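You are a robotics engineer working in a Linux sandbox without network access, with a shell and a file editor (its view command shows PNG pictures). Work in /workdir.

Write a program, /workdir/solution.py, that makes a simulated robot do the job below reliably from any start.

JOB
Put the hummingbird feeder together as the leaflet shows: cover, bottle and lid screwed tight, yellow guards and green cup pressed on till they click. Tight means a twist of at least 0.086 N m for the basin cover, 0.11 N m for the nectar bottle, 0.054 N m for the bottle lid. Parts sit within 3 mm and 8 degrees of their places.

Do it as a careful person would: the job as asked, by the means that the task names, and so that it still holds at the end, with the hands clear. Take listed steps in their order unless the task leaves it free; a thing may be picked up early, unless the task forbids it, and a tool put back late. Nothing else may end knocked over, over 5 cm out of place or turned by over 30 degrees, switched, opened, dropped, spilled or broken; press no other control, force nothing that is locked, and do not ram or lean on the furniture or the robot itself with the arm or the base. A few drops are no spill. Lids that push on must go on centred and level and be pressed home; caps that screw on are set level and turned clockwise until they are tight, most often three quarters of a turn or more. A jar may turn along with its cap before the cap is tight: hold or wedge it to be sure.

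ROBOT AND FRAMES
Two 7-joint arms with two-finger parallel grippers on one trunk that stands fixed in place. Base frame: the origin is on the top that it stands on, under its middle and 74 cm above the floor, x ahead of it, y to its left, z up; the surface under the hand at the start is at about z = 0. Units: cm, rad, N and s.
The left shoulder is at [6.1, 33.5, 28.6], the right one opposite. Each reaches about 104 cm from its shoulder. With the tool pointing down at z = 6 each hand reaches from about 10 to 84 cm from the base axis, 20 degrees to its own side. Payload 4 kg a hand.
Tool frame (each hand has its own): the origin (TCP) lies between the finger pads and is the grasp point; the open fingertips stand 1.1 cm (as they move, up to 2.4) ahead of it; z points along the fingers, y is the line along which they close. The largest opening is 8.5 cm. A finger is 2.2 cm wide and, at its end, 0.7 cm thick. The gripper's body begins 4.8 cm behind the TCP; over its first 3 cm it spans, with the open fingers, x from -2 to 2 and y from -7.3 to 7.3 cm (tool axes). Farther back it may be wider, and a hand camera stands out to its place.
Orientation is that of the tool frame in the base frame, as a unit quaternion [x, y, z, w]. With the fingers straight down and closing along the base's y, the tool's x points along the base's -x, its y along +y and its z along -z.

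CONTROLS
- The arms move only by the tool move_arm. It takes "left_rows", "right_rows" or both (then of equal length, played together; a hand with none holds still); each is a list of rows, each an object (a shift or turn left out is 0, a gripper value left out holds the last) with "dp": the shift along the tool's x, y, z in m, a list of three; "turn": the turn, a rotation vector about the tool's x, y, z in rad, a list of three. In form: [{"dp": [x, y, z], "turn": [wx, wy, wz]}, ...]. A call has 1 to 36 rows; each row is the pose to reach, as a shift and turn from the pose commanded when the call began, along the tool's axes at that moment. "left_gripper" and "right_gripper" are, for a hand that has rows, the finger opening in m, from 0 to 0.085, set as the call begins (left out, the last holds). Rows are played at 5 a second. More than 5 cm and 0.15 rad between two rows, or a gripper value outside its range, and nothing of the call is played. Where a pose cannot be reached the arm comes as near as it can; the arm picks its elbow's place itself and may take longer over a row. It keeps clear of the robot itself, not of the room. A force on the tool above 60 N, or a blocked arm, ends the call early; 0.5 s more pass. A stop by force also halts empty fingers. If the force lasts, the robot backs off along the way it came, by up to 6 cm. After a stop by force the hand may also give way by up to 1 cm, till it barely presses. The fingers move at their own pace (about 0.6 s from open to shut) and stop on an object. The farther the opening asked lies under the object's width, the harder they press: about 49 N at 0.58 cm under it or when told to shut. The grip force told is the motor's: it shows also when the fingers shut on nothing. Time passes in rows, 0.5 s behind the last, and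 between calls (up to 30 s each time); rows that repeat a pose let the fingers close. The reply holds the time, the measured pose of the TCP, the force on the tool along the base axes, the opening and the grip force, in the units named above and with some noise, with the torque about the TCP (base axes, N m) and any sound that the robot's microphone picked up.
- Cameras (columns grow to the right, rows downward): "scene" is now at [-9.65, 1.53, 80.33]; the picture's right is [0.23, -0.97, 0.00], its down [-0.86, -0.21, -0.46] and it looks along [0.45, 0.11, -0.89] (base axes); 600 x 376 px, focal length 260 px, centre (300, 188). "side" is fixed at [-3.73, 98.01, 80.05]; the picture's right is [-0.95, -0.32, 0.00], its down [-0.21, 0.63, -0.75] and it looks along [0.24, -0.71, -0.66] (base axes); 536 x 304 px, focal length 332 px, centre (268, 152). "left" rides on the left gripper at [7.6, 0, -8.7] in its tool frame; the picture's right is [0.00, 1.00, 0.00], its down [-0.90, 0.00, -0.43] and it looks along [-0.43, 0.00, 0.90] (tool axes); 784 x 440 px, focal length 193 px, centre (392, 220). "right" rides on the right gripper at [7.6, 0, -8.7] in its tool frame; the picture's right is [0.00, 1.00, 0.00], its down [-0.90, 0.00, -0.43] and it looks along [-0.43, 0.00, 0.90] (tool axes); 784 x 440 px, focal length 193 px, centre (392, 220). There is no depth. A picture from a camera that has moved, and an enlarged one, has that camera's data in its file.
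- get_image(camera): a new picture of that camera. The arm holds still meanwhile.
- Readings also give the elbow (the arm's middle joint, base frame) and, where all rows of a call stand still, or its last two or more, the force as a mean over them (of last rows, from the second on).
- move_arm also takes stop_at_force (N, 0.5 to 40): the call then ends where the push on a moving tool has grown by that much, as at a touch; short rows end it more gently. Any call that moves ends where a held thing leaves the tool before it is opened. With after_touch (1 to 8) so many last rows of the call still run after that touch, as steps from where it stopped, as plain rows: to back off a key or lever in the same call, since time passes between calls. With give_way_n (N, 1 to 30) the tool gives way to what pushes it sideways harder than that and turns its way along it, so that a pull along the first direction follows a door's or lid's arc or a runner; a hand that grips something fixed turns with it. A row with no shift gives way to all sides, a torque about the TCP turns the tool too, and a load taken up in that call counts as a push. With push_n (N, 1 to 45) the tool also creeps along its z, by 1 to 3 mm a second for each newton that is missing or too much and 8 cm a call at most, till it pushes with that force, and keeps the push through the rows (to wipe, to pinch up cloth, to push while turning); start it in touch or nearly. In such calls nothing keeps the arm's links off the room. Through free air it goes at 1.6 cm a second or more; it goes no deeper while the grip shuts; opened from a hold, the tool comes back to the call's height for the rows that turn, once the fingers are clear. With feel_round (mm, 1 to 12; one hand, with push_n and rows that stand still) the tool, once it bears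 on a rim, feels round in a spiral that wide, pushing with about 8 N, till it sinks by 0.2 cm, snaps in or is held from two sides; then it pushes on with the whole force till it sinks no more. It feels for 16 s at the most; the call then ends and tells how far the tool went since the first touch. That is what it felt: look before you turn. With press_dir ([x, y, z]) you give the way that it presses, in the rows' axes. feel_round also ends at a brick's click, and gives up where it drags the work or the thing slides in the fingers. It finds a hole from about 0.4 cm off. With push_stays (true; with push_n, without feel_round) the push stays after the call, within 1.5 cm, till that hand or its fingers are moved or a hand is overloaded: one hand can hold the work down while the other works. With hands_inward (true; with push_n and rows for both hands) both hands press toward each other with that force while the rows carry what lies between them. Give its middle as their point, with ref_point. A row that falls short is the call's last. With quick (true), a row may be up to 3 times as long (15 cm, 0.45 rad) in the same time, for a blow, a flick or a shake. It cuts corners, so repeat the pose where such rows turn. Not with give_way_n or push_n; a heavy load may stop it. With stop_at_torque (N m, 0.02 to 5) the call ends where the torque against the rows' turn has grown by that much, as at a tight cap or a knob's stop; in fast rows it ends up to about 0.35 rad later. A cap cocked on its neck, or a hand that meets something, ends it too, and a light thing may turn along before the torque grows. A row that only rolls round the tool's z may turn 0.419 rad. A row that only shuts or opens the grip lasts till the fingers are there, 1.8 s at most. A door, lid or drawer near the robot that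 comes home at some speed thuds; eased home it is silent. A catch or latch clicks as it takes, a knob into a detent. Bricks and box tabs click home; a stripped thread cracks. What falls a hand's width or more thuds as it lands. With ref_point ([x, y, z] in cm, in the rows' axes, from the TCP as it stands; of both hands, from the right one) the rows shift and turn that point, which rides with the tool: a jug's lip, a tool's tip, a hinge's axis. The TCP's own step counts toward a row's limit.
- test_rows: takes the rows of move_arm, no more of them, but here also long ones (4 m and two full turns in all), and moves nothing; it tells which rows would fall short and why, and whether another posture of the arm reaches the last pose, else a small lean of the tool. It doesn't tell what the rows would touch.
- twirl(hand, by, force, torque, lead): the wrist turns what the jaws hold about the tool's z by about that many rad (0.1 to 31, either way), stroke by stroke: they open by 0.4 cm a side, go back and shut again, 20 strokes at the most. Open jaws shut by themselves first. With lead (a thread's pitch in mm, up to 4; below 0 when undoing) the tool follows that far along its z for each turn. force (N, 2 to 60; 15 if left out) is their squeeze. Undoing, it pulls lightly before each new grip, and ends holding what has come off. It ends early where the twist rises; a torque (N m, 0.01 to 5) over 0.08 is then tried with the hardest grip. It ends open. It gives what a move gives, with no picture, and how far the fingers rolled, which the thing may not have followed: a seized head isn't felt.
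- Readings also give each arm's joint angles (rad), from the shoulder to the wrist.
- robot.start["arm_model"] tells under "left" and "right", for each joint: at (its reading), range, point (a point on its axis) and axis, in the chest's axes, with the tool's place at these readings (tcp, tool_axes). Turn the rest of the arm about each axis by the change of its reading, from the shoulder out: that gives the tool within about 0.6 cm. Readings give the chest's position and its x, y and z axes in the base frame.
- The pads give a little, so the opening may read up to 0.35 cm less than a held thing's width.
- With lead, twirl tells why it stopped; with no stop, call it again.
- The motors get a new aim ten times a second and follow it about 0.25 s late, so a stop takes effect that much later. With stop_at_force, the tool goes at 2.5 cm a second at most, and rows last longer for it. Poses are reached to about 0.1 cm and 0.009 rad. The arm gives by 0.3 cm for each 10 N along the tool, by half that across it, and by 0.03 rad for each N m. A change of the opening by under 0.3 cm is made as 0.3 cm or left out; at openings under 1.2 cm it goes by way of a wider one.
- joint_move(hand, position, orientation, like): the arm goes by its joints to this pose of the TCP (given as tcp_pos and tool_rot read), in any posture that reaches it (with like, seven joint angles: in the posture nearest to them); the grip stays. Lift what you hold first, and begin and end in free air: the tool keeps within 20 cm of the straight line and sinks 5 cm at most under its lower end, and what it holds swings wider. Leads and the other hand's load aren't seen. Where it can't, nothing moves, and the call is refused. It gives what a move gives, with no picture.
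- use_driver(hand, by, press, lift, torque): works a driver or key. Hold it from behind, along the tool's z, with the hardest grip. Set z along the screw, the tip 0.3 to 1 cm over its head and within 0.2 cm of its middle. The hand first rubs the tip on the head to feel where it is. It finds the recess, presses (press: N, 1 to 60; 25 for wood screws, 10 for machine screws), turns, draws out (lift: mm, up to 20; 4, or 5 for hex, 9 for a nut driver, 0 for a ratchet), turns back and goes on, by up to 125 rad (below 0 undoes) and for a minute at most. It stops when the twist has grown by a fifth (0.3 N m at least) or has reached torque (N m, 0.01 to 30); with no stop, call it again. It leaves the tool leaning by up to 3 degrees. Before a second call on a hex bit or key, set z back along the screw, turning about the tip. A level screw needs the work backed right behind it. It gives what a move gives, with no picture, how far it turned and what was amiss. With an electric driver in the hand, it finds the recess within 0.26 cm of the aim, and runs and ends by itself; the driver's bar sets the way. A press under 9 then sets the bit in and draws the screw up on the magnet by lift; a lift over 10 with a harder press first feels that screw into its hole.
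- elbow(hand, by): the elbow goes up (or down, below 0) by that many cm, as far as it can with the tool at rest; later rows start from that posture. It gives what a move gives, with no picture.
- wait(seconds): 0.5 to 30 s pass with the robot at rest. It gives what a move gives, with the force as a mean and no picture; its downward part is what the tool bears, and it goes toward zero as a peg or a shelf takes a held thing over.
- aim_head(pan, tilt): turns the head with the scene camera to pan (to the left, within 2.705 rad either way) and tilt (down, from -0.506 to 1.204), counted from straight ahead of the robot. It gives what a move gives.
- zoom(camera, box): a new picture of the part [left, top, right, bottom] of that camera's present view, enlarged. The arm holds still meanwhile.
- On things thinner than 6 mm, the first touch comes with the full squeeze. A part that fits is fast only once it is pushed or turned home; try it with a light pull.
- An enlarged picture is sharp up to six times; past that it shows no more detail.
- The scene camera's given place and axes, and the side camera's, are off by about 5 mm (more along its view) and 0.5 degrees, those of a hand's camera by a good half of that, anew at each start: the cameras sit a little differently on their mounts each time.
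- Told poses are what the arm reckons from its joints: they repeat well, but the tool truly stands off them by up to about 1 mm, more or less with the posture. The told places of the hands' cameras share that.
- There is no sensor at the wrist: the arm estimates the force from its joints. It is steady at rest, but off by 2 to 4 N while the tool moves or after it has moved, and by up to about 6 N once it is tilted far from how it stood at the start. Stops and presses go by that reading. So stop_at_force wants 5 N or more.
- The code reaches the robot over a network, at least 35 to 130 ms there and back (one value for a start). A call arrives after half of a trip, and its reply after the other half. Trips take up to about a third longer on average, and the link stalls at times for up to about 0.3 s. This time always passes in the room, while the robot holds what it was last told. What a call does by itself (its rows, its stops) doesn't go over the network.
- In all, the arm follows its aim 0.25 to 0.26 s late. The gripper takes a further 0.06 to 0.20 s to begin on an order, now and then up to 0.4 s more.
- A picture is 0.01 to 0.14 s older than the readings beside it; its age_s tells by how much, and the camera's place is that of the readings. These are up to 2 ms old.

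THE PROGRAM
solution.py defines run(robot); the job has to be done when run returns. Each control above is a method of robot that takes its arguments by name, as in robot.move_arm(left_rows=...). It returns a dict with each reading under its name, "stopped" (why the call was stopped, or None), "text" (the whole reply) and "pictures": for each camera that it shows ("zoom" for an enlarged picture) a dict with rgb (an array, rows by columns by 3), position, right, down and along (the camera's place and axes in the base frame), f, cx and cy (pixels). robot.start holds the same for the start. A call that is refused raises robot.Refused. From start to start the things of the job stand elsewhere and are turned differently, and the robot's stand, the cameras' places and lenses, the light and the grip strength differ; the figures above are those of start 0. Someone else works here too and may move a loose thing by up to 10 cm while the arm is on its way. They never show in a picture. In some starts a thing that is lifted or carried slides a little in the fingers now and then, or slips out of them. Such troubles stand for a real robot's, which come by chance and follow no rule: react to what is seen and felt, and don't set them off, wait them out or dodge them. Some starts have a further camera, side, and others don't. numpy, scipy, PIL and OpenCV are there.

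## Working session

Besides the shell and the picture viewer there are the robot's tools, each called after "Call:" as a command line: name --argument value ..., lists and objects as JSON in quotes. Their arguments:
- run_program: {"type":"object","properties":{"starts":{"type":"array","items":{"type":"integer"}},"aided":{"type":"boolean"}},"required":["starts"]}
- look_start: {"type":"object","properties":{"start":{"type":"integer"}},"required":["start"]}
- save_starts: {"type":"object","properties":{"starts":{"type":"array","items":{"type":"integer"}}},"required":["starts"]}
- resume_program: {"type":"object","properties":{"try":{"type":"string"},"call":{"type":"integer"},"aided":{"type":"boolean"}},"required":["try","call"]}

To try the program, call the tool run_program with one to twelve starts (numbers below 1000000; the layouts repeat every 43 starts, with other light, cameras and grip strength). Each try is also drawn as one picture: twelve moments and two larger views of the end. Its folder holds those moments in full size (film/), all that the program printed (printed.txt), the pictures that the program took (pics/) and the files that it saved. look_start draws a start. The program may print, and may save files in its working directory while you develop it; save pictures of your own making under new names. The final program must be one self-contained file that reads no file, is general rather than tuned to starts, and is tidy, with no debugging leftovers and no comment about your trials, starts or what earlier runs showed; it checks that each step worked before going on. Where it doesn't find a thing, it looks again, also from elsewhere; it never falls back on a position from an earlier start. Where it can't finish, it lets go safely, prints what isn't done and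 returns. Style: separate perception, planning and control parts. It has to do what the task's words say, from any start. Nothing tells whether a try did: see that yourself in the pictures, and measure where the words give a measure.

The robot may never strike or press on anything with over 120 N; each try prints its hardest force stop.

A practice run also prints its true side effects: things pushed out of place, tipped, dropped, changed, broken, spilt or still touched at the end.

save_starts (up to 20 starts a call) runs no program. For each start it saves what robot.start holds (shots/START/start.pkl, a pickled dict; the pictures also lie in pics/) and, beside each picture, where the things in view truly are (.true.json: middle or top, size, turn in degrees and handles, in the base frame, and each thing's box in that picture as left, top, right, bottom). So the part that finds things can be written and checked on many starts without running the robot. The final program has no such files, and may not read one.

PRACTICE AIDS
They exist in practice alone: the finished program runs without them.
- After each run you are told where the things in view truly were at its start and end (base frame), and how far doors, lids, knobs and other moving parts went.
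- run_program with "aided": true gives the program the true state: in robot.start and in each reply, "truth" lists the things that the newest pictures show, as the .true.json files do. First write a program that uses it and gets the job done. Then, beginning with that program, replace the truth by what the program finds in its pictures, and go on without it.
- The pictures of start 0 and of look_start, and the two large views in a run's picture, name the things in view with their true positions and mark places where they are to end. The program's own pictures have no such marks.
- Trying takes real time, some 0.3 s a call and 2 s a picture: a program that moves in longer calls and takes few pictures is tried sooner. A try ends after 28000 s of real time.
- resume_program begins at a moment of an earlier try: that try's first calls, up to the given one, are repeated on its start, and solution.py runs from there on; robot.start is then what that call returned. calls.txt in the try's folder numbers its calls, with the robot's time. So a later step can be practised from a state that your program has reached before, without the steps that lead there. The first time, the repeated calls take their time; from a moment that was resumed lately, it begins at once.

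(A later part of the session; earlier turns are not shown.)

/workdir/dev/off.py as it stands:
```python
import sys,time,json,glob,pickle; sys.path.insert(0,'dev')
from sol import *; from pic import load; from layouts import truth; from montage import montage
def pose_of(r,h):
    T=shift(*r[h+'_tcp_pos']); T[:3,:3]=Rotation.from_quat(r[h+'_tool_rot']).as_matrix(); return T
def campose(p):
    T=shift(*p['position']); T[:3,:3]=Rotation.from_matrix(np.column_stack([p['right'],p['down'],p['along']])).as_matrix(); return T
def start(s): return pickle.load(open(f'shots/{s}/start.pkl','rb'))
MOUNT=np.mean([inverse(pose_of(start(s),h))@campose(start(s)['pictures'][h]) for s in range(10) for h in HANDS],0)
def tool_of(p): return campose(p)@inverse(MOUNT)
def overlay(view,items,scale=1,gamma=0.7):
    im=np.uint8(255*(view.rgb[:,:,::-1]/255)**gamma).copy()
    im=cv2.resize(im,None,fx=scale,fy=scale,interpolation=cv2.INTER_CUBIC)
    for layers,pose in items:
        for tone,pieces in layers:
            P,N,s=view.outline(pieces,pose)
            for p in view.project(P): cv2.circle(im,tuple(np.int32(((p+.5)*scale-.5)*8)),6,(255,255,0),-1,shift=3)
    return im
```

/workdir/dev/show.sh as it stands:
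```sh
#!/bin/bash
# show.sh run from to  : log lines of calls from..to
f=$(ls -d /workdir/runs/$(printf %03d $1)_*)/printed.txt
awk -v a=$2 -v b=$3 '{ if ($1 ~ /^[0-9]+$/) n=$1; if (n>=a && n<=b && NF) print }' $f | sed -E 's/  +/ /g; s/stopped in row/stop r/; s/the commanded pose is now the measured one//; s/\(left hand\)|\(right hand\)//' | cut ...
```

```bash
cd /workdir && dev/show.sh 49 346 600 190 | grep -v '^ *[0-9]* [0-9.]* \. [lr] J' | head -330
```

```text
 347 522.4 > mount nectar bottle
 347 522.4 > fetch bottle [ 46.92 -30.55] z2.60 y26 t90.0 s0.93 TRUE [46.4, -31.1] y13.0 t90 z[0.0, 5.2]
 347 522.4 < next_move Move(right c4.0 lean75 goal [ 46. -28. 0.]) 
 349 533.1 . r 4r {'gripper': 0.0652} [32.75, -7.89, 76.08] F [-0.2, 2.2, -1.1] Tz -0.19 w 6.55 g 0.0 q3,7 -0.073 -0.01 
 351 537.7 > confirm bottle [ 46.92 -30.55] z2.60 y26 t90.0 s0.93 TRUE [46.4, -31.1] y13.0 t90 z[0.0, 5.2]
 352 537.7 < update 
 bottle [ 46.34 -31.11] z2.60 y27 t90.0 s0.93 TRUE [46.4, -31.1] y13.0 t90 z[0.0, 5.2] missing [] 
 352 537.7 < next_move Move(right c3.5 lean75 goal [ 46. -28. 0.]) 
 352 537.7 > close_on bottle [ 46.34 -31.11] z2.60 y27 t90.0 s0.93 TRUE [46.4, -31.1] y13.0 t90 z[0.0, 5.2] P([-0.17 0. 9.75] y-0)
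 353 539.0 . r 1r [50.3, -29.07, 9.77] F [1.2, 2.8, 0.3] Tz 0.17 w 6.55 g 0.0 q3,7 0.003 0.279 
 354 541.8 . r 11r {'stop_at_force': 12} [49.64, -29.51, 4.33] F [-0.3, 3.0, 3.0] Tz 0.3 w 6.55 g 0.1 q3,7 0.012 0.26 
 355 543.1 . r 4r {'stop_at_force': 10} [49.48, -29.51, 2.82] F [0.1, 2.0, 3.0] Tz 0.21 w 6.55 g 0.0 q3,7 0.007 0.269 
 356 545.1 . r 6r {'gripper': 0.0422} [49.49, -29.51, 2.83] F [-0.5, 2.0, 3.0] Tz 0.24 w 5.15 g 48.2 q3,7 0.007 0.269 
 357 547.0 . r 6r [50.26, -29.12, 9.83] F [1.4, 1.7, 0.7] Tz -0.06 w 5.15 g 48.2 q3,7 0.0 0.278 
 357 547.0 > set_down P([ 46. -28. 0.] y-90)
 358 547.0 REFUSED joint_move was refused: it found no way there; nothing moved
 361 557.1 < fit_held bottle [ 45.97 -24.17] z4.99 y-91 t0.6 s0.85 TRUE [45.9, -24.1] y91.0 t1 z[4.9, 17.5] in tool [-9.4 -0.01 2.76] was [-9.4 -0.03 2.73] rot [-0.81 0.23 0. ] 
 361 557.1 < update [] missing [] 
 362 558.2 . r 2r [45.95, -27.82, 13.73] F [0.5, 2.4, 1.2] Tz 0.01 w 5.15 g 48.8 q3,7 0.066 -2.714 
 363 560.9 . r 11r {'stop_at_force': 8.0} [46.06, -27.73, 9.85] F [0.9, 1.9, 6.8] Tz 0.06 w 5.15 g 48.2 q3,7 0.075 -2.749 
 364 562.5 . r 2r {'gripper': 0.0652} [46.05, -27.75, 9.84] F [1.1, 1.7, 2.8] Tz 0.07 w 6.51 g 0.2 q3,7 0.075 -2.749 
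 365 564.7 . r 8r [45.84, -22.37, 16.71] F [3.1, 0.3, -0.1] Tz -0.46 w 6.51 g 0.0 q3,7 0.073 -2.634 
 365 564.7 > confirm bottle [ 46. -28.] z0.00 y-90 t0.0 s0.93 TRUE [46.1, -27.9] y92.0 t0 z[0.0, 12.5]
 366 564.7 < update 
 bottle [ 46.07 -28.04] z0.00 y-90 t0.0 s0.93 TRUE [46.1, -27.9] y92.0 t0 z[0.0, 12.5] missing [] 
 366 564.7 < next_move Move(right c0.3 lean0 goal None) 
 368 569.1 > confirm bottle [ 46.07 -28.04] z0.00 y-90 t0.0 s0.93 TRUE [46.1, -27.9] y92.0 t0 z[0.0, 12.5]
 369 569.1 < update [] missing [] 
 370 569.1 < update 
 moat [ 24.05 -17.2 ] z1.88 y-139 t81.0 s0.97 TRUE [24.1, -17.0] y40.0 t81 z[-0.6, 5.4] missing [] 
 370 569.1 !! TROUBLE confirm the nectar bottle is not where it was
 370 569.1 > mount nectar bottle
 370 569.1 > search
 376 577.4 < seek 
 bottle [ 46.68 -27.4 ] z0.00 y0 t0.0 s0.97 TRUE [46.1, -27.9] y92.0 t0 z[0.0, 12.5] 
 376 577.4 > fetch bottle [ 46.68 -27.4 ] z0.00 y0 t0.0 s0.97 TRUE [46.1, -27.9] y92.0 t0 z[0.0, 12.5]
 376 577.4 < next_move Move(right c0.5 lean0 goal None) 
 377 582.5 > confirm bottle [ 46.68 -27.4 ] z0.00 y0 t0.0 s0.97 TRUE [46.1, -27.9] y92.0 t0 z[0.0, 12.5]
 378 582.5 < update 
 bottle [ 46.1 -27.97] z0.00 y0 t0.0 s0.97 TRUE [46.1, -27.9] y92.0 t0 z[0.0, 12.5] missing [] 
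 378 582.5 < next_move Move(right c0.0 lean0 goal None) 
 378 582.5 > close_on bottle [ 46.1 -27.97] z0.00 y0 t0.0 s0.97 TRUE [46.1, -27.9] y92.0 t0 z[0.0, 12.5] P([ 0. 0. 12.27] y-60)
 379 583.4 . r 1r [46.09, -27.86, 18.26] F [1.9, 3.4, 0.2] Tz 0.14 w 6.51 g 0.0 q3,7 0.035 -1.15 
 380 585.8 . r 9r {'stop_at_force': 12} [46.07, -28.01, 13.88] F [1.0, 0.5, 1.7] Tz 0.12 w 6.51 g 0.0 q3,7 0.038 -1.148 
 381 587.4 . r 5r {'stop_at_force': 10} [46.16, -27.99, 12.28] F [1.1, 2.1, 2.6] Tz 0.09 w 6.51 g 0.1 q3,7 0.037 -1.14 
 382 589.6 . r 6r {'gripper': 0.0422} [46.16, -27.99, 12.3] F [1.1, 2.0, 3.0] Tz 0.09 w 5.2 g 41.9 q3,7 0.037 -1.14 
 383 591.1 . r 5r [46.08, -27.93, 18.32] F [0.3, 1.4, -1.4] Tz -0.09 w 5.2 g 42.5 q3,7 0.044 -1.147 
 383 591.1 > line_up
 383 591.1 > sight_feeder P([32.87 19.13 12.3 ] y120)
 385 598.8 < track_feeder True cover [32.9 19.07] z2.58 y39 t0.0 s1.00 TRUE [33.0, 19.1] y129.0 t0 z[2.6, 5.5] score 0.00 
 385 598.8 < fit_held bottle [38.88 8.71] z6.97 y179 t0.2 s0.96 TRUE [38.9, 8.8] y-84.0 t1 z[6.9, 19.5] in tool [-0. -0.04 12.31] was [-0.06 0.03 12.3 ] rot [0.21 0.32 0. ] 
 385 598.8 < line_up P([32.93 19.08 12.31] y120) 
 385 598.8 > insert P([32.93 19.08 12.31] y120)
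 386 600.6 . r 5r [32.82, 19.05, 19.38] F [1.0, 0.6, -1.3] Tz 0.11 w 5.15 g 40.3 q3,7 0.014 1.014 
 387 601.6 . r 2r [32.93, 19.03, 18.07] F [0.8, 0.9, 0.5] Tz 0.18 w 5.15 g 40.6 q3,7 0.012 1.016 
 388 603.1 . r 5r [33.04, 19.09, 18.19] F [0.6, -0.3, 0.4] Tz 0.03 w 5.15 g 40.2 q3,7 0.016 1.005 
 389 604.7 . r 5r [32.92, 19.06, 18.16] F [1.3, -0.1, 1.0] Tz 0.08 w 5.15 g 40.1 q3,7 0.01 1.014 
 390 606.3 . r 5r [32.95, 19.1, 18.19] F [-0.8, 0.2, 0.3] Tz 0.1 w 5.15 g 40.1 q3,7 0.014 1.002 
 391 607.9 . r 5r [32.99, 19.12, 18.17] F [-0.3, 0.3, -0.9] Tz 0.04 w 5.15 g 40.4 q3,7 0.009 1.014 
 392 609.5 . r 5r [32.9, 19.01, 18.17] F [0.8, 1.8, -1.3] Tz 0.1 w 5.15 g 40.1 q3,7 0.012 1.0 
 393 611.0 . r 5r [32.85, 19.11, 18.19] F [0.6, 1.4, -0.6] Tz -0.01 w 5.15 g 40.7 q3,7 0.005 1.011 
 394 612.6 . r 5r [32.96, 19.11, 18.15] F [0.5, 1.2, 0.4] Tz 0.01 w 5.15 g 40.3 q3,7 0.005 1.012 
 395 614.1 . r 5r [32.97, 19.15, 18.15] F [-0.4, 1.0, 0.7] Tz 0.09 w 5.15 g 40.6 q3,7 0.009 1.0 
 396 615.7 . r 5r {'stop_at_force': 6} [32.99, 19.08, 17.36] F [0.7, 0.6, 1.8] Tz 0.09 w 5.15 g 40.0 q3,7 0.005 1.0 
 396 615.7 > screw_home
 397 622.0 . r 21r {'push_n': 15, 'stop_at_torque': 0.8} [33.09, 19.12, 17.07] F [0.0, -2.0, 13.1] Tz 0.02 w 5.15 g 39.7 q3,7 0.777 -2.224 
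 398 623.2 . r 3r {'push_n': 3} [33.06, 19.1, 17.08] F [2.0, 0.7, 3.0] Tz 0.02 w 5.15 g 40.4 q3,7 0.777 -2.225 
 399 623.2 < track_ring -0.03 ring [33.21 19. ] z1.60 y30 t0.0 s0.79 TRUE [33.0, 19.1] y75.0 t0 z[1.6, 2.6] 
 400 624.7 . r 2r {'gripper': 0.0652} [32.94, 19.07, 16.98] F [0.6, 0.9, 1.3] Tz -0.01 w 6.55 g 0.1 q3,7 0.777 -2.225 
 401 625.5 . r 1r [33.13, 19.15, 17.11] F [0.1, 0.3, 1.0] Tz -0.02 w 6.55 g 0.0 q3,7 0.771 -2.224 
 402 630.2 . r 15r [33.15, 19.11, 17.09] F [-1.8, 2.0, 1.0] Tz 0.08 w 6.55 g 0.0 q3,7 -1.178 1.766 
 403 632.4 . r 6r {'gripper': 0.0422} [33.18, 19.08, 17.03] F [-1.0, 2.2, 1.5] Tz 0.08 w 5.2 g 40.1 q3,7 -1.173 1.765 
 404 640.3 . r 26r {'push_n': 15, 'stop_at_torque': 0.8} [33.08, 19.34, 16.74] F [-2.1, 0.4, 12.2] Tz 0.08 w 5.2 g 40.6 q3,7 -0.066 -2.346 
 405 641.5 . r 3r {'push_n': 3} [33.11, 19.32, 16.75] F [-1.3, 2.5, 3.7] Tz 0.08 w 5.2 g 40.7 q3,7 -0.066 -2.344 
 406 641.5 < track_ring -0.03 ring [33.2 19.12] z1.60 y28 t0.0 s0.79 TRUE [33.0, 19.2] y74.0 t0 z[1.6, 2.6] 
 407 643.0 . r 2r {'gripper': 0.0652} [33.17, 19.15, 16.42] F [0.1, 1.0, 0.1] Tz -0.01 w 6.6 g 0.0 q3,7 -0.066 -2.34 
 408 643.8 . r 1r [32.97, 19.31, 16.79] F [1.2, 0.1, -0.5] Tz -0.11 w 6.55 g 0.1 q3,7 -0.063 -2.349 
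 409 648.6 . r 14r [33.05, 19.26, 16.78] F [0.2, 2.4, -0.1] Tz 0.03 w 6.55 g 0.0 q3,7 -1.164 1.759 
 410 650.8 . r 6r {'gripper': 0.0422} [33.03, 19.34, 16.8] F [0.2, 1.0, -0.2] Tz 0.03 w 5.2 g 44.2 q3,7 -1.162 1.759 
 411 658.7 . r 26r {'push_n': 15, 'stop_at_torque': 0.8} [32.98, 19.46, 16.42] F [0.7, -2.1, 14.5] Tz 0.3 w 5.2 g 44.5 q3,7 -0.056 -2.335 
 412 659.9 . r 3r {'push_n': 3} [32.98, 19.44, 16.43] F [2.1, 0.9, 3.1] Tz 0.06 w 5.2 g 44.0 q3,7 -0.054 -2.34 
 413 659.9 < track_ring -0.10 ring [33.06 19.4 ] z1.60 y23 t0.0 s0.79 TRUE [32.9, 19.5] y68.0 t0 z[1.6, 2.6] 
 414 661.2 . r 2r {'gripper': 0.0652} [32.98, 19.31, 16.32] F [0.5, 1.3, 2.1] Tz 0.1 w 6.6 g 0.0 q3,7 -0.054 -2.34 
 415 661.9 . r 1r [33.08, 19.44, 16.39] F [0.8, 1.8, 1.1] Tz 0.06 w 6.6 g 0.1 q3,7 -0.052 -2.339 
 416 663.6 . r 5r [33.12, 19.4, 16.48] F [0.6, 1.0, 0.5] Tz 0.05 w 6.6 g 0.0 q3,7 -1.222 -1.374 
 417 665.8 . r 6r {'gripper': 0.0422} [33.1, 19.41, 16.46] F [0.2, 1.5, 1.3] Tz -0.01 w 5.15 g 42.9 q3,7 -1.218 -1.375 
 418 668.3 . r 5r {'push_n': 15, 'stop_at_torque': 0.8} [33.21, 19.59, 16.28] F [1.7, 1.2, 15.7] Tz 0.28 w 5.04 g 47.6 q3,7 -1.084 -1.916 
 419 669.5 . r 3r {'push_n': 3} [33.21, 19.51, 16.3] F [1.2, 4.2, 3.1] Tz -0.01 w 5.04 g 46.8 q3,7 -1.079 -1.929 
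 420 669.5 < track_ring -0.45 ring [33.27 19.52] z1.60 y-3 t0.0 s0.79 TRUE [33.1, 19.5] y42.0 t0 z[1.6, 2.6] 
 421 670.8 . r 2r {'gripper': 0.0652} [33.03, 19.37, 16.07] F [0.9, 1.8, 1.3] Tz -0.06 w 6.55 g 0.1 q3,7 -1.079 -1.925 
 422 672.2 . r 4r [33.07, 19.41, 20.61] F [0.2, 1.8, 0.5] Tz -0.14 w 6.55 g 0.0 q3,7 -1.082 -1.88 
 422 672.2 > inspect bottle [33.2 19.63] z4.20 y130 t0.0 s0.97 TRUE [33.1, 19.6] y-124.0 t0 z[4.2, 16.7]
 423 672.2 < track_feeder True cover [33.38 19.53] z2.58 y4 t0.0 s1.00 TRUE [33.1, 19.6] y95.0 t0 z[2.6, 5.5] score 0.00 
 423 672.2 < inspect None bottle [33.38 19.53] z4.20 y95 t0.0 s0.97 TRUE [33.1, 19.6] y-124.0 t0 z[4.2, 16.7] 
 423 672.2 > mount bottle lid
 423 672.2 > fetch lid [39.85 -7.36] z0.00 y0 t0.0 s1.00 TRUE [39.9, -7.5] y-120.0 t0 z[0.0, 2.4]
 423 672.2 < next_move Move(right c0.4 lean0 goal None) 
 424 673.5 . r 2r {'gripper': 0.0733} [33.05, 19.41, 20.6] F [0.1, 1.8, 0.7] Tz -0.15 w 7.31 g 0.1 q3,7 -1.082 -1.88 
 427 679.7 > confirm lid [39.85 -7.36] z0.00 y0 t0.0 s1.00 TRUE [39.9, -7.5] y-120.0 t0 z[0.0, 2.4]
 428 679.7 < update 
 lid [39.96 -7.58] z0.00 y0 t0.0 s1.00 TRUE [39.9, -7.5] y-120.0 t0 z[0.0, 2.4] missing [] 
 428 679.7 < next_move Move(right c0.0 lean0 goal None) 
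 428 679.7 > close_on lid [39.96 -7.58] z0.00 y0 t0.0 s1.00 TRUE [39.9, -7.5] y-120.0 t0 z[0.0, 2.4] P([0. 0. 2.1] y-105)
 429 680.6 . r 1r [39.88, -7.58, 8.06] F [-0.4, 3.1, 0.6] Tz 0.1 w 7.31 g 0.0 q3,7 0.028 -2.445 
 430 683.0 . r 9r {'stop_at_force': 12} [40.0, -7.65, 3.76] F [0.7, 0.9, 2.3] Tz 0.25 w 7.31 g 0.1 q3,7 0.03 -2.435 
 431 684.6 . r 5r {'stop_at_force': 10} [40.01, -7.53, 2.12] F [-0.1, 1.3, 2.0] Tz 0.16 w 7.36 g 0.0 q3,7 0.035 -2.435 
 432 686.6 . r 6r {'gripper': 0.0503} [40.0, -7.53, 2.12] F [-0.2, 1.2, 2.3] Tz 0.16 w 5.96 g 38.9 q3,7 0.033 -2.435 
 433 688.1 . r 5r [39.95, -7.56, 8.09] F [0.4, 2.2, -0.4] Tz -0.13 w 5.96 g 39.1 q3,7 0.049 -2.429 
 433 688.1 > line_up
 433 688.1 > sight_feeder P([33.34 19.57 2.12] y-60)
 437 694.5 < track_feeder True cover [33.3 19.41] z2.58 y5 t0.0 s1.00 TRUE [33.1, 19.6] y95.0 t0 z[2.6, 5.5] score 0.00 
 437 694.5 < fit_held lid [30.3 24.72] z18.18 y45 t0.4 s0.97 TRUE [30.3, 24.7] y-75.0 t0 z[18.2, 20.6] in tool [-0.01 -0.01 2.13] was [0.06 0. 2.12] rot [0.07 0.14 0. ] 
 437 694.5 > sight_feeder P([33.41 19.47 2.12] y120)
 441 707.1 < track_feeder False cover [33.3 19.41] z2.58 y5 t0.0 s1.00 TRUE [33.1, 19.6] y95.0 t0 z[2.6, 5.5] score 0.00 
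 442 707.1 < track_feeder True cover [32.98 19.64] z2.58 y5 t0.0 s1.00 TRUE [33.1, 19.6] y95.0 t0 z[2.6, 5.5] score 0.00 
 442 707.1 < fit_held lid [36.39 14.26] z18.19 y-135 t0.4 s1.00 TRUE [36.4, 14.4] y105.0 t0 z[18.2, 20.6] in tool [ 0.01 -0.03 2.13] was [-0.01 -0.01 2.13] rot [ 0.01 -0.02 -0. ] 
 442 707.1 < line_up P([33.17 19.53 2.13] y120) 
 442 707.1 > insert P([33.17 19.53 2.13] y120)
 443 708.7 . r 3r [33.18, 19.5, 20.22] F [0.6, -0.1, 0.4] Tz 0.05 w 5.96 g 39.4 q3,7 -0.01 0.99 
 444 709.6 . r 2r [33.16, 19.57, 19.26] F [0.3, 1.4, 0.9] Tz 0.12 w 5.96 g 39.1 q3,7 -0.019 1.002 
 445 711.2 . r 5r [33.14, 19.57, 19.23] F [0.7, 1.2, -0.2] Tz 0.04 w 5.96 g 38.9 q3,7 -0.017 0.997 
 446 712.8 . r 5r [33.18, 19.57, 19.22] F [0.1, 0.1, 1.0] Tz 0.04 w 5.96 g 39.2 q3,7 -0.017 0.997 
 447 714.3 . r 5r [33.2, 19.55, 19.2] F [0.5, 0.1, 1.4] Tz 0.09 w 5.96 g 39.4 q3,7 -0.019 0.997 
 448 715.9 . r 5r [33.19, 19.5, 19.21] F [0.7, 0.9, 0.6] Tz 0.14 w 5.96 g 38.8 q3,7 -0.019 0.997 
 449 717.5 . r 5r {'stop_at_force': 6} [33.21, 19.5, 18.31] F [0.3, 2.7, 3.8] Tz 0.05 w 5.96 g 39.3 q3,7 -0.021 0.997 
 449 717.5 > screw_home
 450 723.8 . r 21r {'push_n': 12, 'stop_at_torque': 0.8} [33.22, 19.67, 18.08] F [-0.3, 0.9, 10.5] Tz 0.06 w 5.96 g 39.5 q3,7 0.744 -2.248 
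 451 724.9 . r 3r {'push_n': 3} [33.21, 19.65, 18.08] F [0.6, 2.4, 3.4] Tz 0.09 w 5.96 g 39.5 q3,7 0.742 -2.25 
 452 724.9 < track_ring 0.60 ring [33.23 19.48] z1.60 y-3 t0.0 s0.79 TRUE [33.1, 19.6] y42.0 t0 z[1.6, 2.6] 
 453 726.2 . r 2r {'gripper': 0.0733} [33.15, 19.5, 17.89] F [0.8, 1.0, 0.1] Tz 0.09 w 7.36 g 0.0 q3,7 0.742 -2.26 
 454 727.6 . r 4r [33.16, 19.42, 22.37] F [0.0, 0.1, -0.5] Tz -0.06 w 7.36 g 0.0 q3,7 0.75 -2.29 
 454 727.6 > inspect lid [33.24 19.65] z15.80 y19 t0.0 s1.00 TRUE [33.2, 19.6] y-101.0 t0 z[16.0, 18.4]
 455 727.6 < track_feeder True cover [33.25 19.46] z2.58 y5 t0.0 s1.00 TRUE [33.2, 19.6] y95.0 t0 z[2.6, 5.5] score 0.00 
 455 727.6 < inspect None lid [33.25 19.46] z15.80 y20 t0.0 s1.00 TRUE [33.2, 19.6] y-101.0 t0 z[16.0, 18.4] 
 455 727.6 > mount ant moat
 455 727.6 > fetch moat [ 24.05 -17.2 ] z1.88 y-139 t81.0 s0.97 TRUE [24.1, -17.0] y40.0 t81 z[-0.6, 5.4]
 455 727.6 < next_move Move(left c3.7 lean66 goal [ 24. -16. 0.]) 
 457 736.8 . l 3r {'gripper': 0.0637} [42.68, 32.86, 76.1] F [0.0, -1.7, 2.2] Tz 0.18 w 6.37 g 0.0 q3,7 0.147 0.005 
 458 740.8 > confirm moat [ 24.05 -17.2 ] z1.88 y-139 t81.0 s0.97 TRUE [24.1, -17.0] y40.0 t81 z[-0.6, 5.4]
 459 740.8 < update 
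 moat [ 24.08 -16.93] z1.88 y-140 t81.0 s0.97 TRUE [24.1, -17.0] y40.0 t81 z[-0.6, 5.4] missing [] 
 459 740.8 < next_move Move(left c3.3 lean66 goal [ 26. -14. 0.]) 
 459 740.8 > close_on moat [ 24.08 -16.93] z1.88 y-140 t81.0 s0.97 TRUE [24.1, -17.0] y40.0 t81 z[-0.6, 5.4] P([-0.18 -0. 3.38] y0)
 460 742.0 . l 1r [23.47, -17.59, 9.67] F [-0.3, -1.5, 1.2] Tz -0.02 w 6.37 g 0.0 q3,7 -0.04 0.93 
 461 745.0 . l 12r {'stop_at_force': 12} [23.81, -17.1, 4.18] F [-0.5, -1.8, 1.3] Tz 0.25 w 6.37 g 0.1 q3,7 -0.033 0.895 
 462 746.5 . l 5r {'stop_at_force': 10} [24.12, -16.9, 2.56] F [-1.2, -0.9, 1.9] Tz 0.01 w 6.37 g 0.0 q3,7 -0.031 0.888 
 463 748.7 . l 6r {'gripper': 0.0407} [24.1, -16.91, 2.58] F [-0.4, -1.2, 1.8] Tz 0.0 w 4.97 g 47.9 q3,7 -0.031 0.888 
 464 750.5 . l 6r [23.31, -17.61, 9.62] F [0.3, -1.0, 0.8] Tz -0.02 w 4.97 g 47.9 q3,7 -0.037 0.922 
 464 750.5 > set_down P([ 26. -14. 0.] y-150)
 468 759.0 < fit_held moat [ 28.86 -12.39] z4.89 y-150 t0.4 s0.76 TRUE [28.9, -12.4] y30.0 t0 z[4.9, 11.5] in tool [-3.04 0.01 1.52] was [-2.94 0.01 1.51] rot [ 0.03 -0.36 0. ] 
 468 759.0 < update [] missing [] 
 469 760.1 . l 2r [26.12, -13.9, 7.37] F [-1.7, -0.2, 2.1] Tz 0.16 w 4.97 g 48.3 q3,7 -0.082 2.59 
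 470 762.9 . l 11r {'stop_at_force': 8.0} [26.11, -13.91, 3.38] F [-1.5, 0.0, 5.1] Tz -0.21 w 4.97 g 48.2 q3,7 -0.091 2.616 
 471 764.5 . l 2r {'gripper': 0.0637} [26.11, -13.89, 3.22] F [-1.6, -0.4, 0.4] Tz -0.16 w 6.37 g 0.0 q3,7 -0.093 2.621 
 472 766.4 . l 7r [30.13, -11.54, 10.24] F [-1.5, -0.1, 0.7] Tz -0.12 w 6.37 g 0.0 q3,7 -0.068 2.531 
 472 766.4 > confirm moat [ 26. -14.] z0.00 y-150 t0.0 s0.97 TRUE [26.0, -14.0] y29.0 t0 z[0.0, 6.6]
 473 766.4 < update 
 moat [ 26.04 -13.98] z0.00 y-150 t0.0 s0.97 TRUE [26.0, -14.0] y29.0 t0 z[0.0, 6.6] missing [] 
 473 766.4 < next_move Move(left c0.3 lean0 goal None) 
 476 772.3 > confirm moat [ 26.04 -13.98] z0.00 y-150 t0.0 s0.97 TRUE [26.0, -14.0] y29.0 t0 z[0.0, 6.6]
 477 772.3 < update 
 moat [ 25.92 -14.03] z0.00 y-150 t0.0 s0.97 TRUE [26.0, -14.0] y29.0 t0 z[0.0, 6.6] missing [] 
 477 772.3 < next_move Move(left c0.0 lean0 goal None) 
 477 772.3 > close_on moat [ 25.92 -14.03] z0.00 y-150 t0.0 s0.97 TRUE [26.0, -14.0] y29.0 t0 z[0.0, 6.6] P([0. 0. 4.2] y-60)
 478 773.3 . l 1r [25.94, -14.02, 10.34] F [0.5, -1.4, 1.6] Tz -0.03 w 6.37 g 0.1 q3,7 -0.003 2.501 
 479 775.8 . l 10r {'stop_at_force': 12} [25.88, -14.04, 5.77] F [-1.5, -1.9, 2.0] Tz 0.08 w 6.37 g 0.1 q3,7 -0.007 2.48 
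 480 777.2 . l 4r {'stop_at_force': 10} [25.92, -14.01, 4.18] F [-1.5, -1.6, 2.3] Tz -0.08 w 6.37 g 0.1 q3,7 -0.016 2.48 
 481 779.4 . l 6r {'gripper': 0.0407} [25.93, -14.04, 4.2] F [-1.3, -1.4, 2.5] Tz -0.1 w 4.97 g 47.8 q3,7 -0.016 2.48 
 482 781.1 . l 6r [25.89, -13.97, 10.21] F [-0.1, -2.2, 1.0] Tz -0.2 w 4.97 g 47.8 q3,7 -0.01 2.494 
 482 781.1 > line_up
 482 781.1 > sight_feeder P([33.21 19.46 4.2 ] y-0)
 485 791.7 < track_feeder False cover [33.25 19.46] z2.58 y5 t0.0 s1.00 TRUE [33.2, 19.6] y95.0 t0 z[2.6, 5.5] score 0.00 
 486 791.7 < track_feeder False cover [33.25 19.46] z2.58 y5 t0.0 s1.00 TRUE [33.2, 19.6] y95.0 t0 z[2.6, 5.5] score 0.00 
 486 791.7 !! TROUBLE sight_feeder the feeder is not where it was
 486 791.7 > mount ant moat
 486 791.7 > line_up
 486 791.7 > sight_feeder P([33.28 19.47 4.2 ] y-165)
 489 802.8 < track_feeder False cover [33.25 19.46] z2.58 y5 t0.0 s1.00 TRUE [33.2, 19.6] y95.0 t0 z[2.6, 5.5] score 0.00 
 490 802.8 < track_feeder False cover [33.25 19.46] z2.58 y5 t0.0 s1.00 TRUE [33.2, 19.6] y95.0 t0 z[2.6, 5.5] score 0.00 
 490 802.8 !! TROUBLE sight_feeder the feeder is not where it was
 490 802.8 > put_away
 490 802.8 > set_down P([44. 34. 0.] y0)
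 493 809.2 < fit_held moat [43.87 34.11] z4.93 y-0 t0.2 s0.83 TRUE [44.0, 34.0] y167.0 t2 z[4.9, 11.6] in tool [-0.13 0.01 4.21] was [-0. 0. 4.2] rot [-0.03 -0.18 0. ] 
 493 809.2 < update [] missing [] 
 494 810.1 . l 1r [44.09, 33.87, 8.3] F [0.1, -1.1, 1.2] Tz 0.01 w 4.83 g 42.1 q3,7 0.007 1.07 
 495 813.1 . l 11r {'stop_at_force': 8.0} [44.06, 33.94, 4.19] F [-1.1, -1.5, 6.8] Tz -0.05 w 4.83 g 42.2 q3,7 0.0 1.072 
 496 814.9 . l 3r {'gripper': 0.0637} [44.04, 33.94, 4.18] F [-0.1, -1.9, 1.2] Tz -0.09 w 6.37 g 0.0 q3,7 0.0 1.07 
 497 816.7 . l 6r [44.05, 33.99, 11.03] F [-1.3, -1.1, 0.5] Tz -0.09 w 6.37 g 0.1 q3,7 -0.009 1.068 
 497 816.7 > confirm moat [44. 34.] z0.00 y0 t0.0 s0.97 TRUE [44.1, 33.9] y167.0 t0 z[0.0, 6.6]
 498 816.7 < update 
 moat [44.04 33.96] z0.00 y0 t0.0 s0.97 TRUE [44.1, 33.9] y167.0 t0 z[0.0, 6.6] missing [] 
 498 816.7 > mount ant moat
 498 816.7 > fetch moat [44.04 33.96] z0.00 y0 t0.0 s0.97 TRUE [44.1, 33.9] y167.0 t0 z[0.0, 6.6]
 498 816.7 < next_move Move(left c0.0 lean0 goal None) 
 499 817.6 . l 1r [44.03, 33.94, 10.09] F [-0.7, -1.8, 1.3] Tz 0.0 w 6.37 g 0.0 q3,7 -0.014 1.079 
 499 817.6 > confirm moat [44.04 33.96] z0.00 y0 t0.0 s0.97 TRUE [44.1, 33.9] y167.0 t0 z[0.0, 6.6]
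 500 817.6 < update 
 moat [44.05 33.95] z0.00 y0 t0.0 s0.97 TRUE [44.1, 33.9] y167.0 t0 z[0.0, 6.6] missing [] 
 500 817.6 < next_move Move(left c0.0 lean0 goal None) 
 500 817.6 > close_on moat [44.05 33.95] z0.00 y0 t0.0 s0.97 TRUE [44.1, 33.9] y167.0 t0 z[0.0, 6.6] P([0. 0. 4.2] y-60)
 501 818.5 . l 1r [44.13, 33.97, 10.28] F [-0.8, -1.6, 1.2] Tz -0.26 w 6.37 g 0.1 q3,7 -0.003 1.058 
 502 820.9 . l 9r {'stop_at_force': 12} [43.96, 33.97, 5.75] F [-0.9, -0.8, 2.6] Tz 0.1 w 6.37 g 0.0 q3,7 -0.016 1.073 
 503 822.2 . l 4r {'stop_at_force': 10} [44.04, 33.98, 4.2] F [-0.6, -1.4, 2.5] Tz 0.16 w 6.37 g 0.0 q3,7 -0.016 1.072 
 504 824.4 . l 6r {'gripper': 0.0407} [44.06, 33.94, 4.24] F [-0.7, -1.5, 2.7] Tz 0.08 w 4.83 g 47.7 q3,7 -0.007 1.058 
 505 826.0 . l 5r [44.02, 33.9, 10.21] F [-0.4, -2.3, -0.2] Tz -0.04 w 4.83 g 47.6 q3,7 -0.023 1.066 
 505 826.0 > line_up
 505 826.0 > sight_feeder P([33.25 19.5 4.24] y90)
 508 837.6 < track_feeder False cover [33.25 19.46] z2.58 y5 t0.0 s1.00 TRUE [33.2, 19.6] y95.0 t0 z[2.6, 5.5] score 0.00 
 509 837.6 < track_feeder False cover [33.25 19.46] z2.58 y5 t0.0 s1.00 TRUE [33.2, 19.6] y95.0 t0 z[2.6, 5.5] score 0.00 
 509 837.6 !! TROUBLE sight_feeder the feeder is not where it was
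 509 837.6 > mount ant moat
 509 837.6 > line_up
 509 837.6 > sight_feeder P([33.25 19.42 4.24] y-90)
 512 849.8 < track_feeder False cover [33.25 19.46] z2.58 y5 t0.0 s1.00 TRUE [33.2, 19.6] y95.0 t0 z[2.6, 5.5] score 0.00 
 513 849.8 < track_feeder False cover [33.25 19.46] z2.58 y5 t0.0 s1.00 TRUE [33.2, 19.6] y95.0 t0 z[2.6, 5.5] score 0.00 
 513 849.8 !! TROUBLE sight_feeder the feeder is not where it was
 513 849.8 > put_away
 513 849.8 > set_down P([40. 36. 0.] y-60)
 516 854.4 < fit_held moat [39.97 36.03] z4.99 y-60 t0.1 s0.69 TRUE [40.0, 36.0] y107.0 t0 z[5.0, 11.6] in tool [ 0.03 -0. 4.25] was [ 0. -0. 4.24] rot [-0.02 -0.03 0. ] 
 516 854.4 < update [] missing [] 
 517 855.3 . l 1r [40.03, 35.98, 8.2] F [-1.0, -0.6, 1.6] Tz 0.03 w 4.83 g 47.3 q3,7 -0.058 2.122 
 518 858.0 . l 11r {'stop_at_force': 8.0} [40.01, 35.97, 4.26] F [-1.2, -1.0, 5.1] Tz 0.0 w 4.83 g 48.1 q3,7 -0.035 2.122 
 519 859.8 . l 3r {'gripper': 0.0637} [39.99, 35.97, 4.26] F [-0.5, -1.7, 1.7] Tz 0.01 w 6.37 g 0.0 q3,7 -0.035 2.122 
 520 861.6 . l 6r [39.98, 36.0, 11.11] F [0.2, -1.4, 0.0] Tz -0.11 w 6.37 g 0.1 q3,7 -0.07 2.129 
 520 861.6 > confirm moat [40. 36.] z0.00 y-60 t0.0 s0.97 TRUE [40.0, 35.9] y107.0 t0 z[0.0, 6.6]
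 521 861.6 < update 
 moat [40. 35.97] z0.00 y-60 t0.0 s0.97 TRUE [40.0, 35.9] y107.0 t0 z[0.0, 6.6] missing [] 
 521 861.6 > mount ant moat
 521 861.6 > fetch moat [40. 35.97] z0.00 y-60 t0.0 s0.97 TRUE [40.0, 35.9] y107.0 t0 z[0.0, 6.6]
 521 861.6 < next_move Move(left c0.1 lean0 goal None) 
 522 862.5 . l 1r [39.99, 35.97, 10.19] F [-0.7, -2.1, 2.1] Tz -0.01 w 6.37 g 0.1 q3,7 -0.073 2.135 
 522 862.5 > confirm moat [40. 35.97] z0.00 y-60 t0.0 s0.97 TRUE [40.0, 35.9] y107.0 t0 z[0.0, 6.6]
 523 862.5 < update 
 moat [39.98 35.91] z0.00 y-60 t0.0 s0.97 TRUE [40.0, 35.9] y107.0 t0 z[0.0, 6.6] missing [] 
 523 862.5 < next_move Move(left c0.1 lean0 goal None) 
 523 862.5 > close_on moat [39.98 35.91] z0.00 y-60 t0.0 s0.97 TRUE [40.0, 35.9] y107.0 t0 z[0.0, 6.6] P([-0. 0. 4.2] y-60)
 524 863.5 . l 1r [40.02, 35.92, 10.2] F [-0.8, -1.0, 1.8] Tz -0.16 w 6.37 g 0.0 q3,7 -0.068 2.122 
 525 865.9 . l 9r {'stop_at_force': 12} [39.93, 35.85, 5.77] F [-1.7, -1.4, 2.0] Tz 0.07 w 6.37 g 0.0 q3,7 -0.066 2.114 
 526 867.3 . l 4r {'stop_at_force': 10} [39.96, 35.96, 4.15] F [-0.6, -1.4, 1.6] Tz -0.01 w 6.37 g 0.1 q3,7 -0.059 2.105 
 527 869.5 . l 6r {'gripper': 0.0407} [39.95, 35.92, 4.29] F [-0.3, -1.1, 1.6] Tz -0.21 w 4.83 g 47.9 q3,7 -0.061 2.107 
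 528 871.0 . l 5r [39.97, 35.92, 10.17] F [-0.8, -1.5, 0.1] Tz -0.26 w 4.83 g 48.4 q3,7 -0.059 2.142 
 528 871.0 > line_up
 528 871.0 > sight_feeder P([33.24 19.46 4.29] y60)
 532 885.9 < track_feeder False cover [33.25 19.46] z2.58 y5 t0.0 s1.00 TRUE [33.2, 19.6] y95.0 t0 z[2.6, 5.5] score 0.00 
 533 885.9 < track_feeder False cover [33.25 19.46] z2.58 y5 t0.0 s1.00 TRUE [33.2, 19.6] y95.0 t0 z[2.6, 5.5] score 0.00 
 533 885.9 !! TROUBLE sight_feeder the feeder is not where it was
 533 885.9 > mount ant moat
 533 885.9 > line_up
 533 885.9 > sight_feeder P([33.26 19.46 4.29] y-120)
 536 898.3 < track_feeder False cover [33.25 19.46] z2.58 y5 t0.0 s1.00 TRUE [33.2, 19.6] y95.0 t0 z[2.6, 5.5] score 0.00 
 537 898.3 < track_feeder True cover [33.22 19.62] z2.58 y4 t0.0 s1.00 TRUE [33.2, 19.6] y95.0 t0 z[2.6, 5.5] score 0.00 
 537 898.3 < fit_held moat [36.28 24.6 ] z19.69 y-60 t0.4 s0.55 TRUE [36.3, 24.6] y106.0 t3 z[19.6, 26.6] in tool [ 0.02 -0. 4.29] was [-0.03 -0.01 4.29] rot [-0.01 0.06 0. ] 
 537 898.3 > sight_feeder P([33.27 19.48 4.29] y60)
 540 910.6 < track_feeder True cover [33.06 19.68] z2.58 y5 t0.0 s1.00 TRUE [33.2, 19.6] y95.0 t0 z[2.6, 5.5] score 0.00 
 540 910.6 < fit_held moat [30.23 14.18] z19.67 y120 t0.2 s0.71 TRUE [30.3, 14.2] y-74.0 t3 z[19.6, 26.6] in tool [-0.08 0.03 4.29] was [ 0.02 -0. 4.29] rot [-0.04 0.11 0. ] 
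 540 910.6 < line_up P([33.16 19.74 4.29] y60) 
 540 910.6 > insert P([33.16 19.74 4.29] y60)
 541 911.9 . l 3r [33.22, 19.79, 23.99] F [-1.1, -1.7, 0.2] Tz -0.12 w 4.81 g 46.8 q3,7 0.003 -1.497 
 542 912.9 . l 2r [33.1, 19.73, 22.9] F [-0.7, -0.8, 1.0] Tz 0.03 w 4.81 g 46.5 q3,7 0.0 -1.494 
 543 914.5 . l 5r [33.22, 19.75, 22.89] F [0.2, -2.1, 1.7] Tz 0.03 w 4.81 g 46.8 q3,7 0.0 -1.492 
 544 916.0 . l 5r [33.17, 19.67, 22.76] F [-0.2, -1.6, 1.5] Tz 0.0 w 4.81 g 47.0 q3,7 0.002 -1.494 
 545 917.6 . l 5r [33.18, 19.74, 22.81] F [-1.0, -1.7, 1.6] Tz 0.06 w 4.81 g 47.2 q3,7 0.0 -1.492 
 546 919.6 . l 7r {'stop_at_force': 6} [33.12, 19.76, 21.75] F [-2.8, -0.9, 5.0] Tz 0.06 w 4.81 g 46.8 q3,7 0.0 -1.491 
 546 919.6 > press_home 0
 547 921.2 . l 5r {'push_n': 16} [33.12, 19.71, 21.5] F [-4.1, -1.4, 14.1] Tz 0.06 w 4.81 g 46.8 q3,7 -0.002 -1.494 heard: snap
 548 922.4 . l 3r {'push_n': 3} [33.15, 19.74, 21.51] F [-1.8, -1.3, 1.8] Tz 0.06 w 4.81 g 47.7 q3,7 -0.002 -1.494 
 549 923.7 . l 3r {'gripper': 0.0637} [33.14, 19.75, 21.51] F [-0.9, -1.0, 0.8] Tz 0.09 w 6.37 g 0.0 q3,7 -0.002 -1.492 
 550 925.1 . l 4r [33.1, 19.75, 26.01] F [-0.9, -0.9, 0.1] Tz -0.13 w 6.37 g 0.1 q3,7 -0.003 -1.492 
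 550 925.1 > inspect moat [33.1 19.68] z17.20 y120 t0.0 s0.97 TRUE [33.3, 19.6] y-75.0 t0 z[17.4, 23.9]
 551 925.1 < track_feeder True cover [33.21 19.68] z2.58 y7 t0.0 s1.00 TRUE [33.3, 19.6] y96.0 t0 z[2.6, 5.5] score 0.00 
 551 925.1 < inspect None moat [33.21 19.68] z17.20 y120 t0.0 s0.97 TRUE [33.3, 19.6] y-75.0 t0 z[17.4, 23.9] 
TROUBLES ['370 the nectar bottle is not where it was', '486 the feeder is not where it was', '490 the feeder is not where it was', '509 the feeder is not where it was', '513 the feeder is no
END calls 552 t 930.4 mounted 15
```

```bash
cd /workdir && python3 dev/replay.py 49 2 1.0 369 370 485 486 509 533 && ls runs/049*
```

```text
calls.txt
film
film.png
pics
printed.txt
solution.py
start_small.pkl
views.pkl
```

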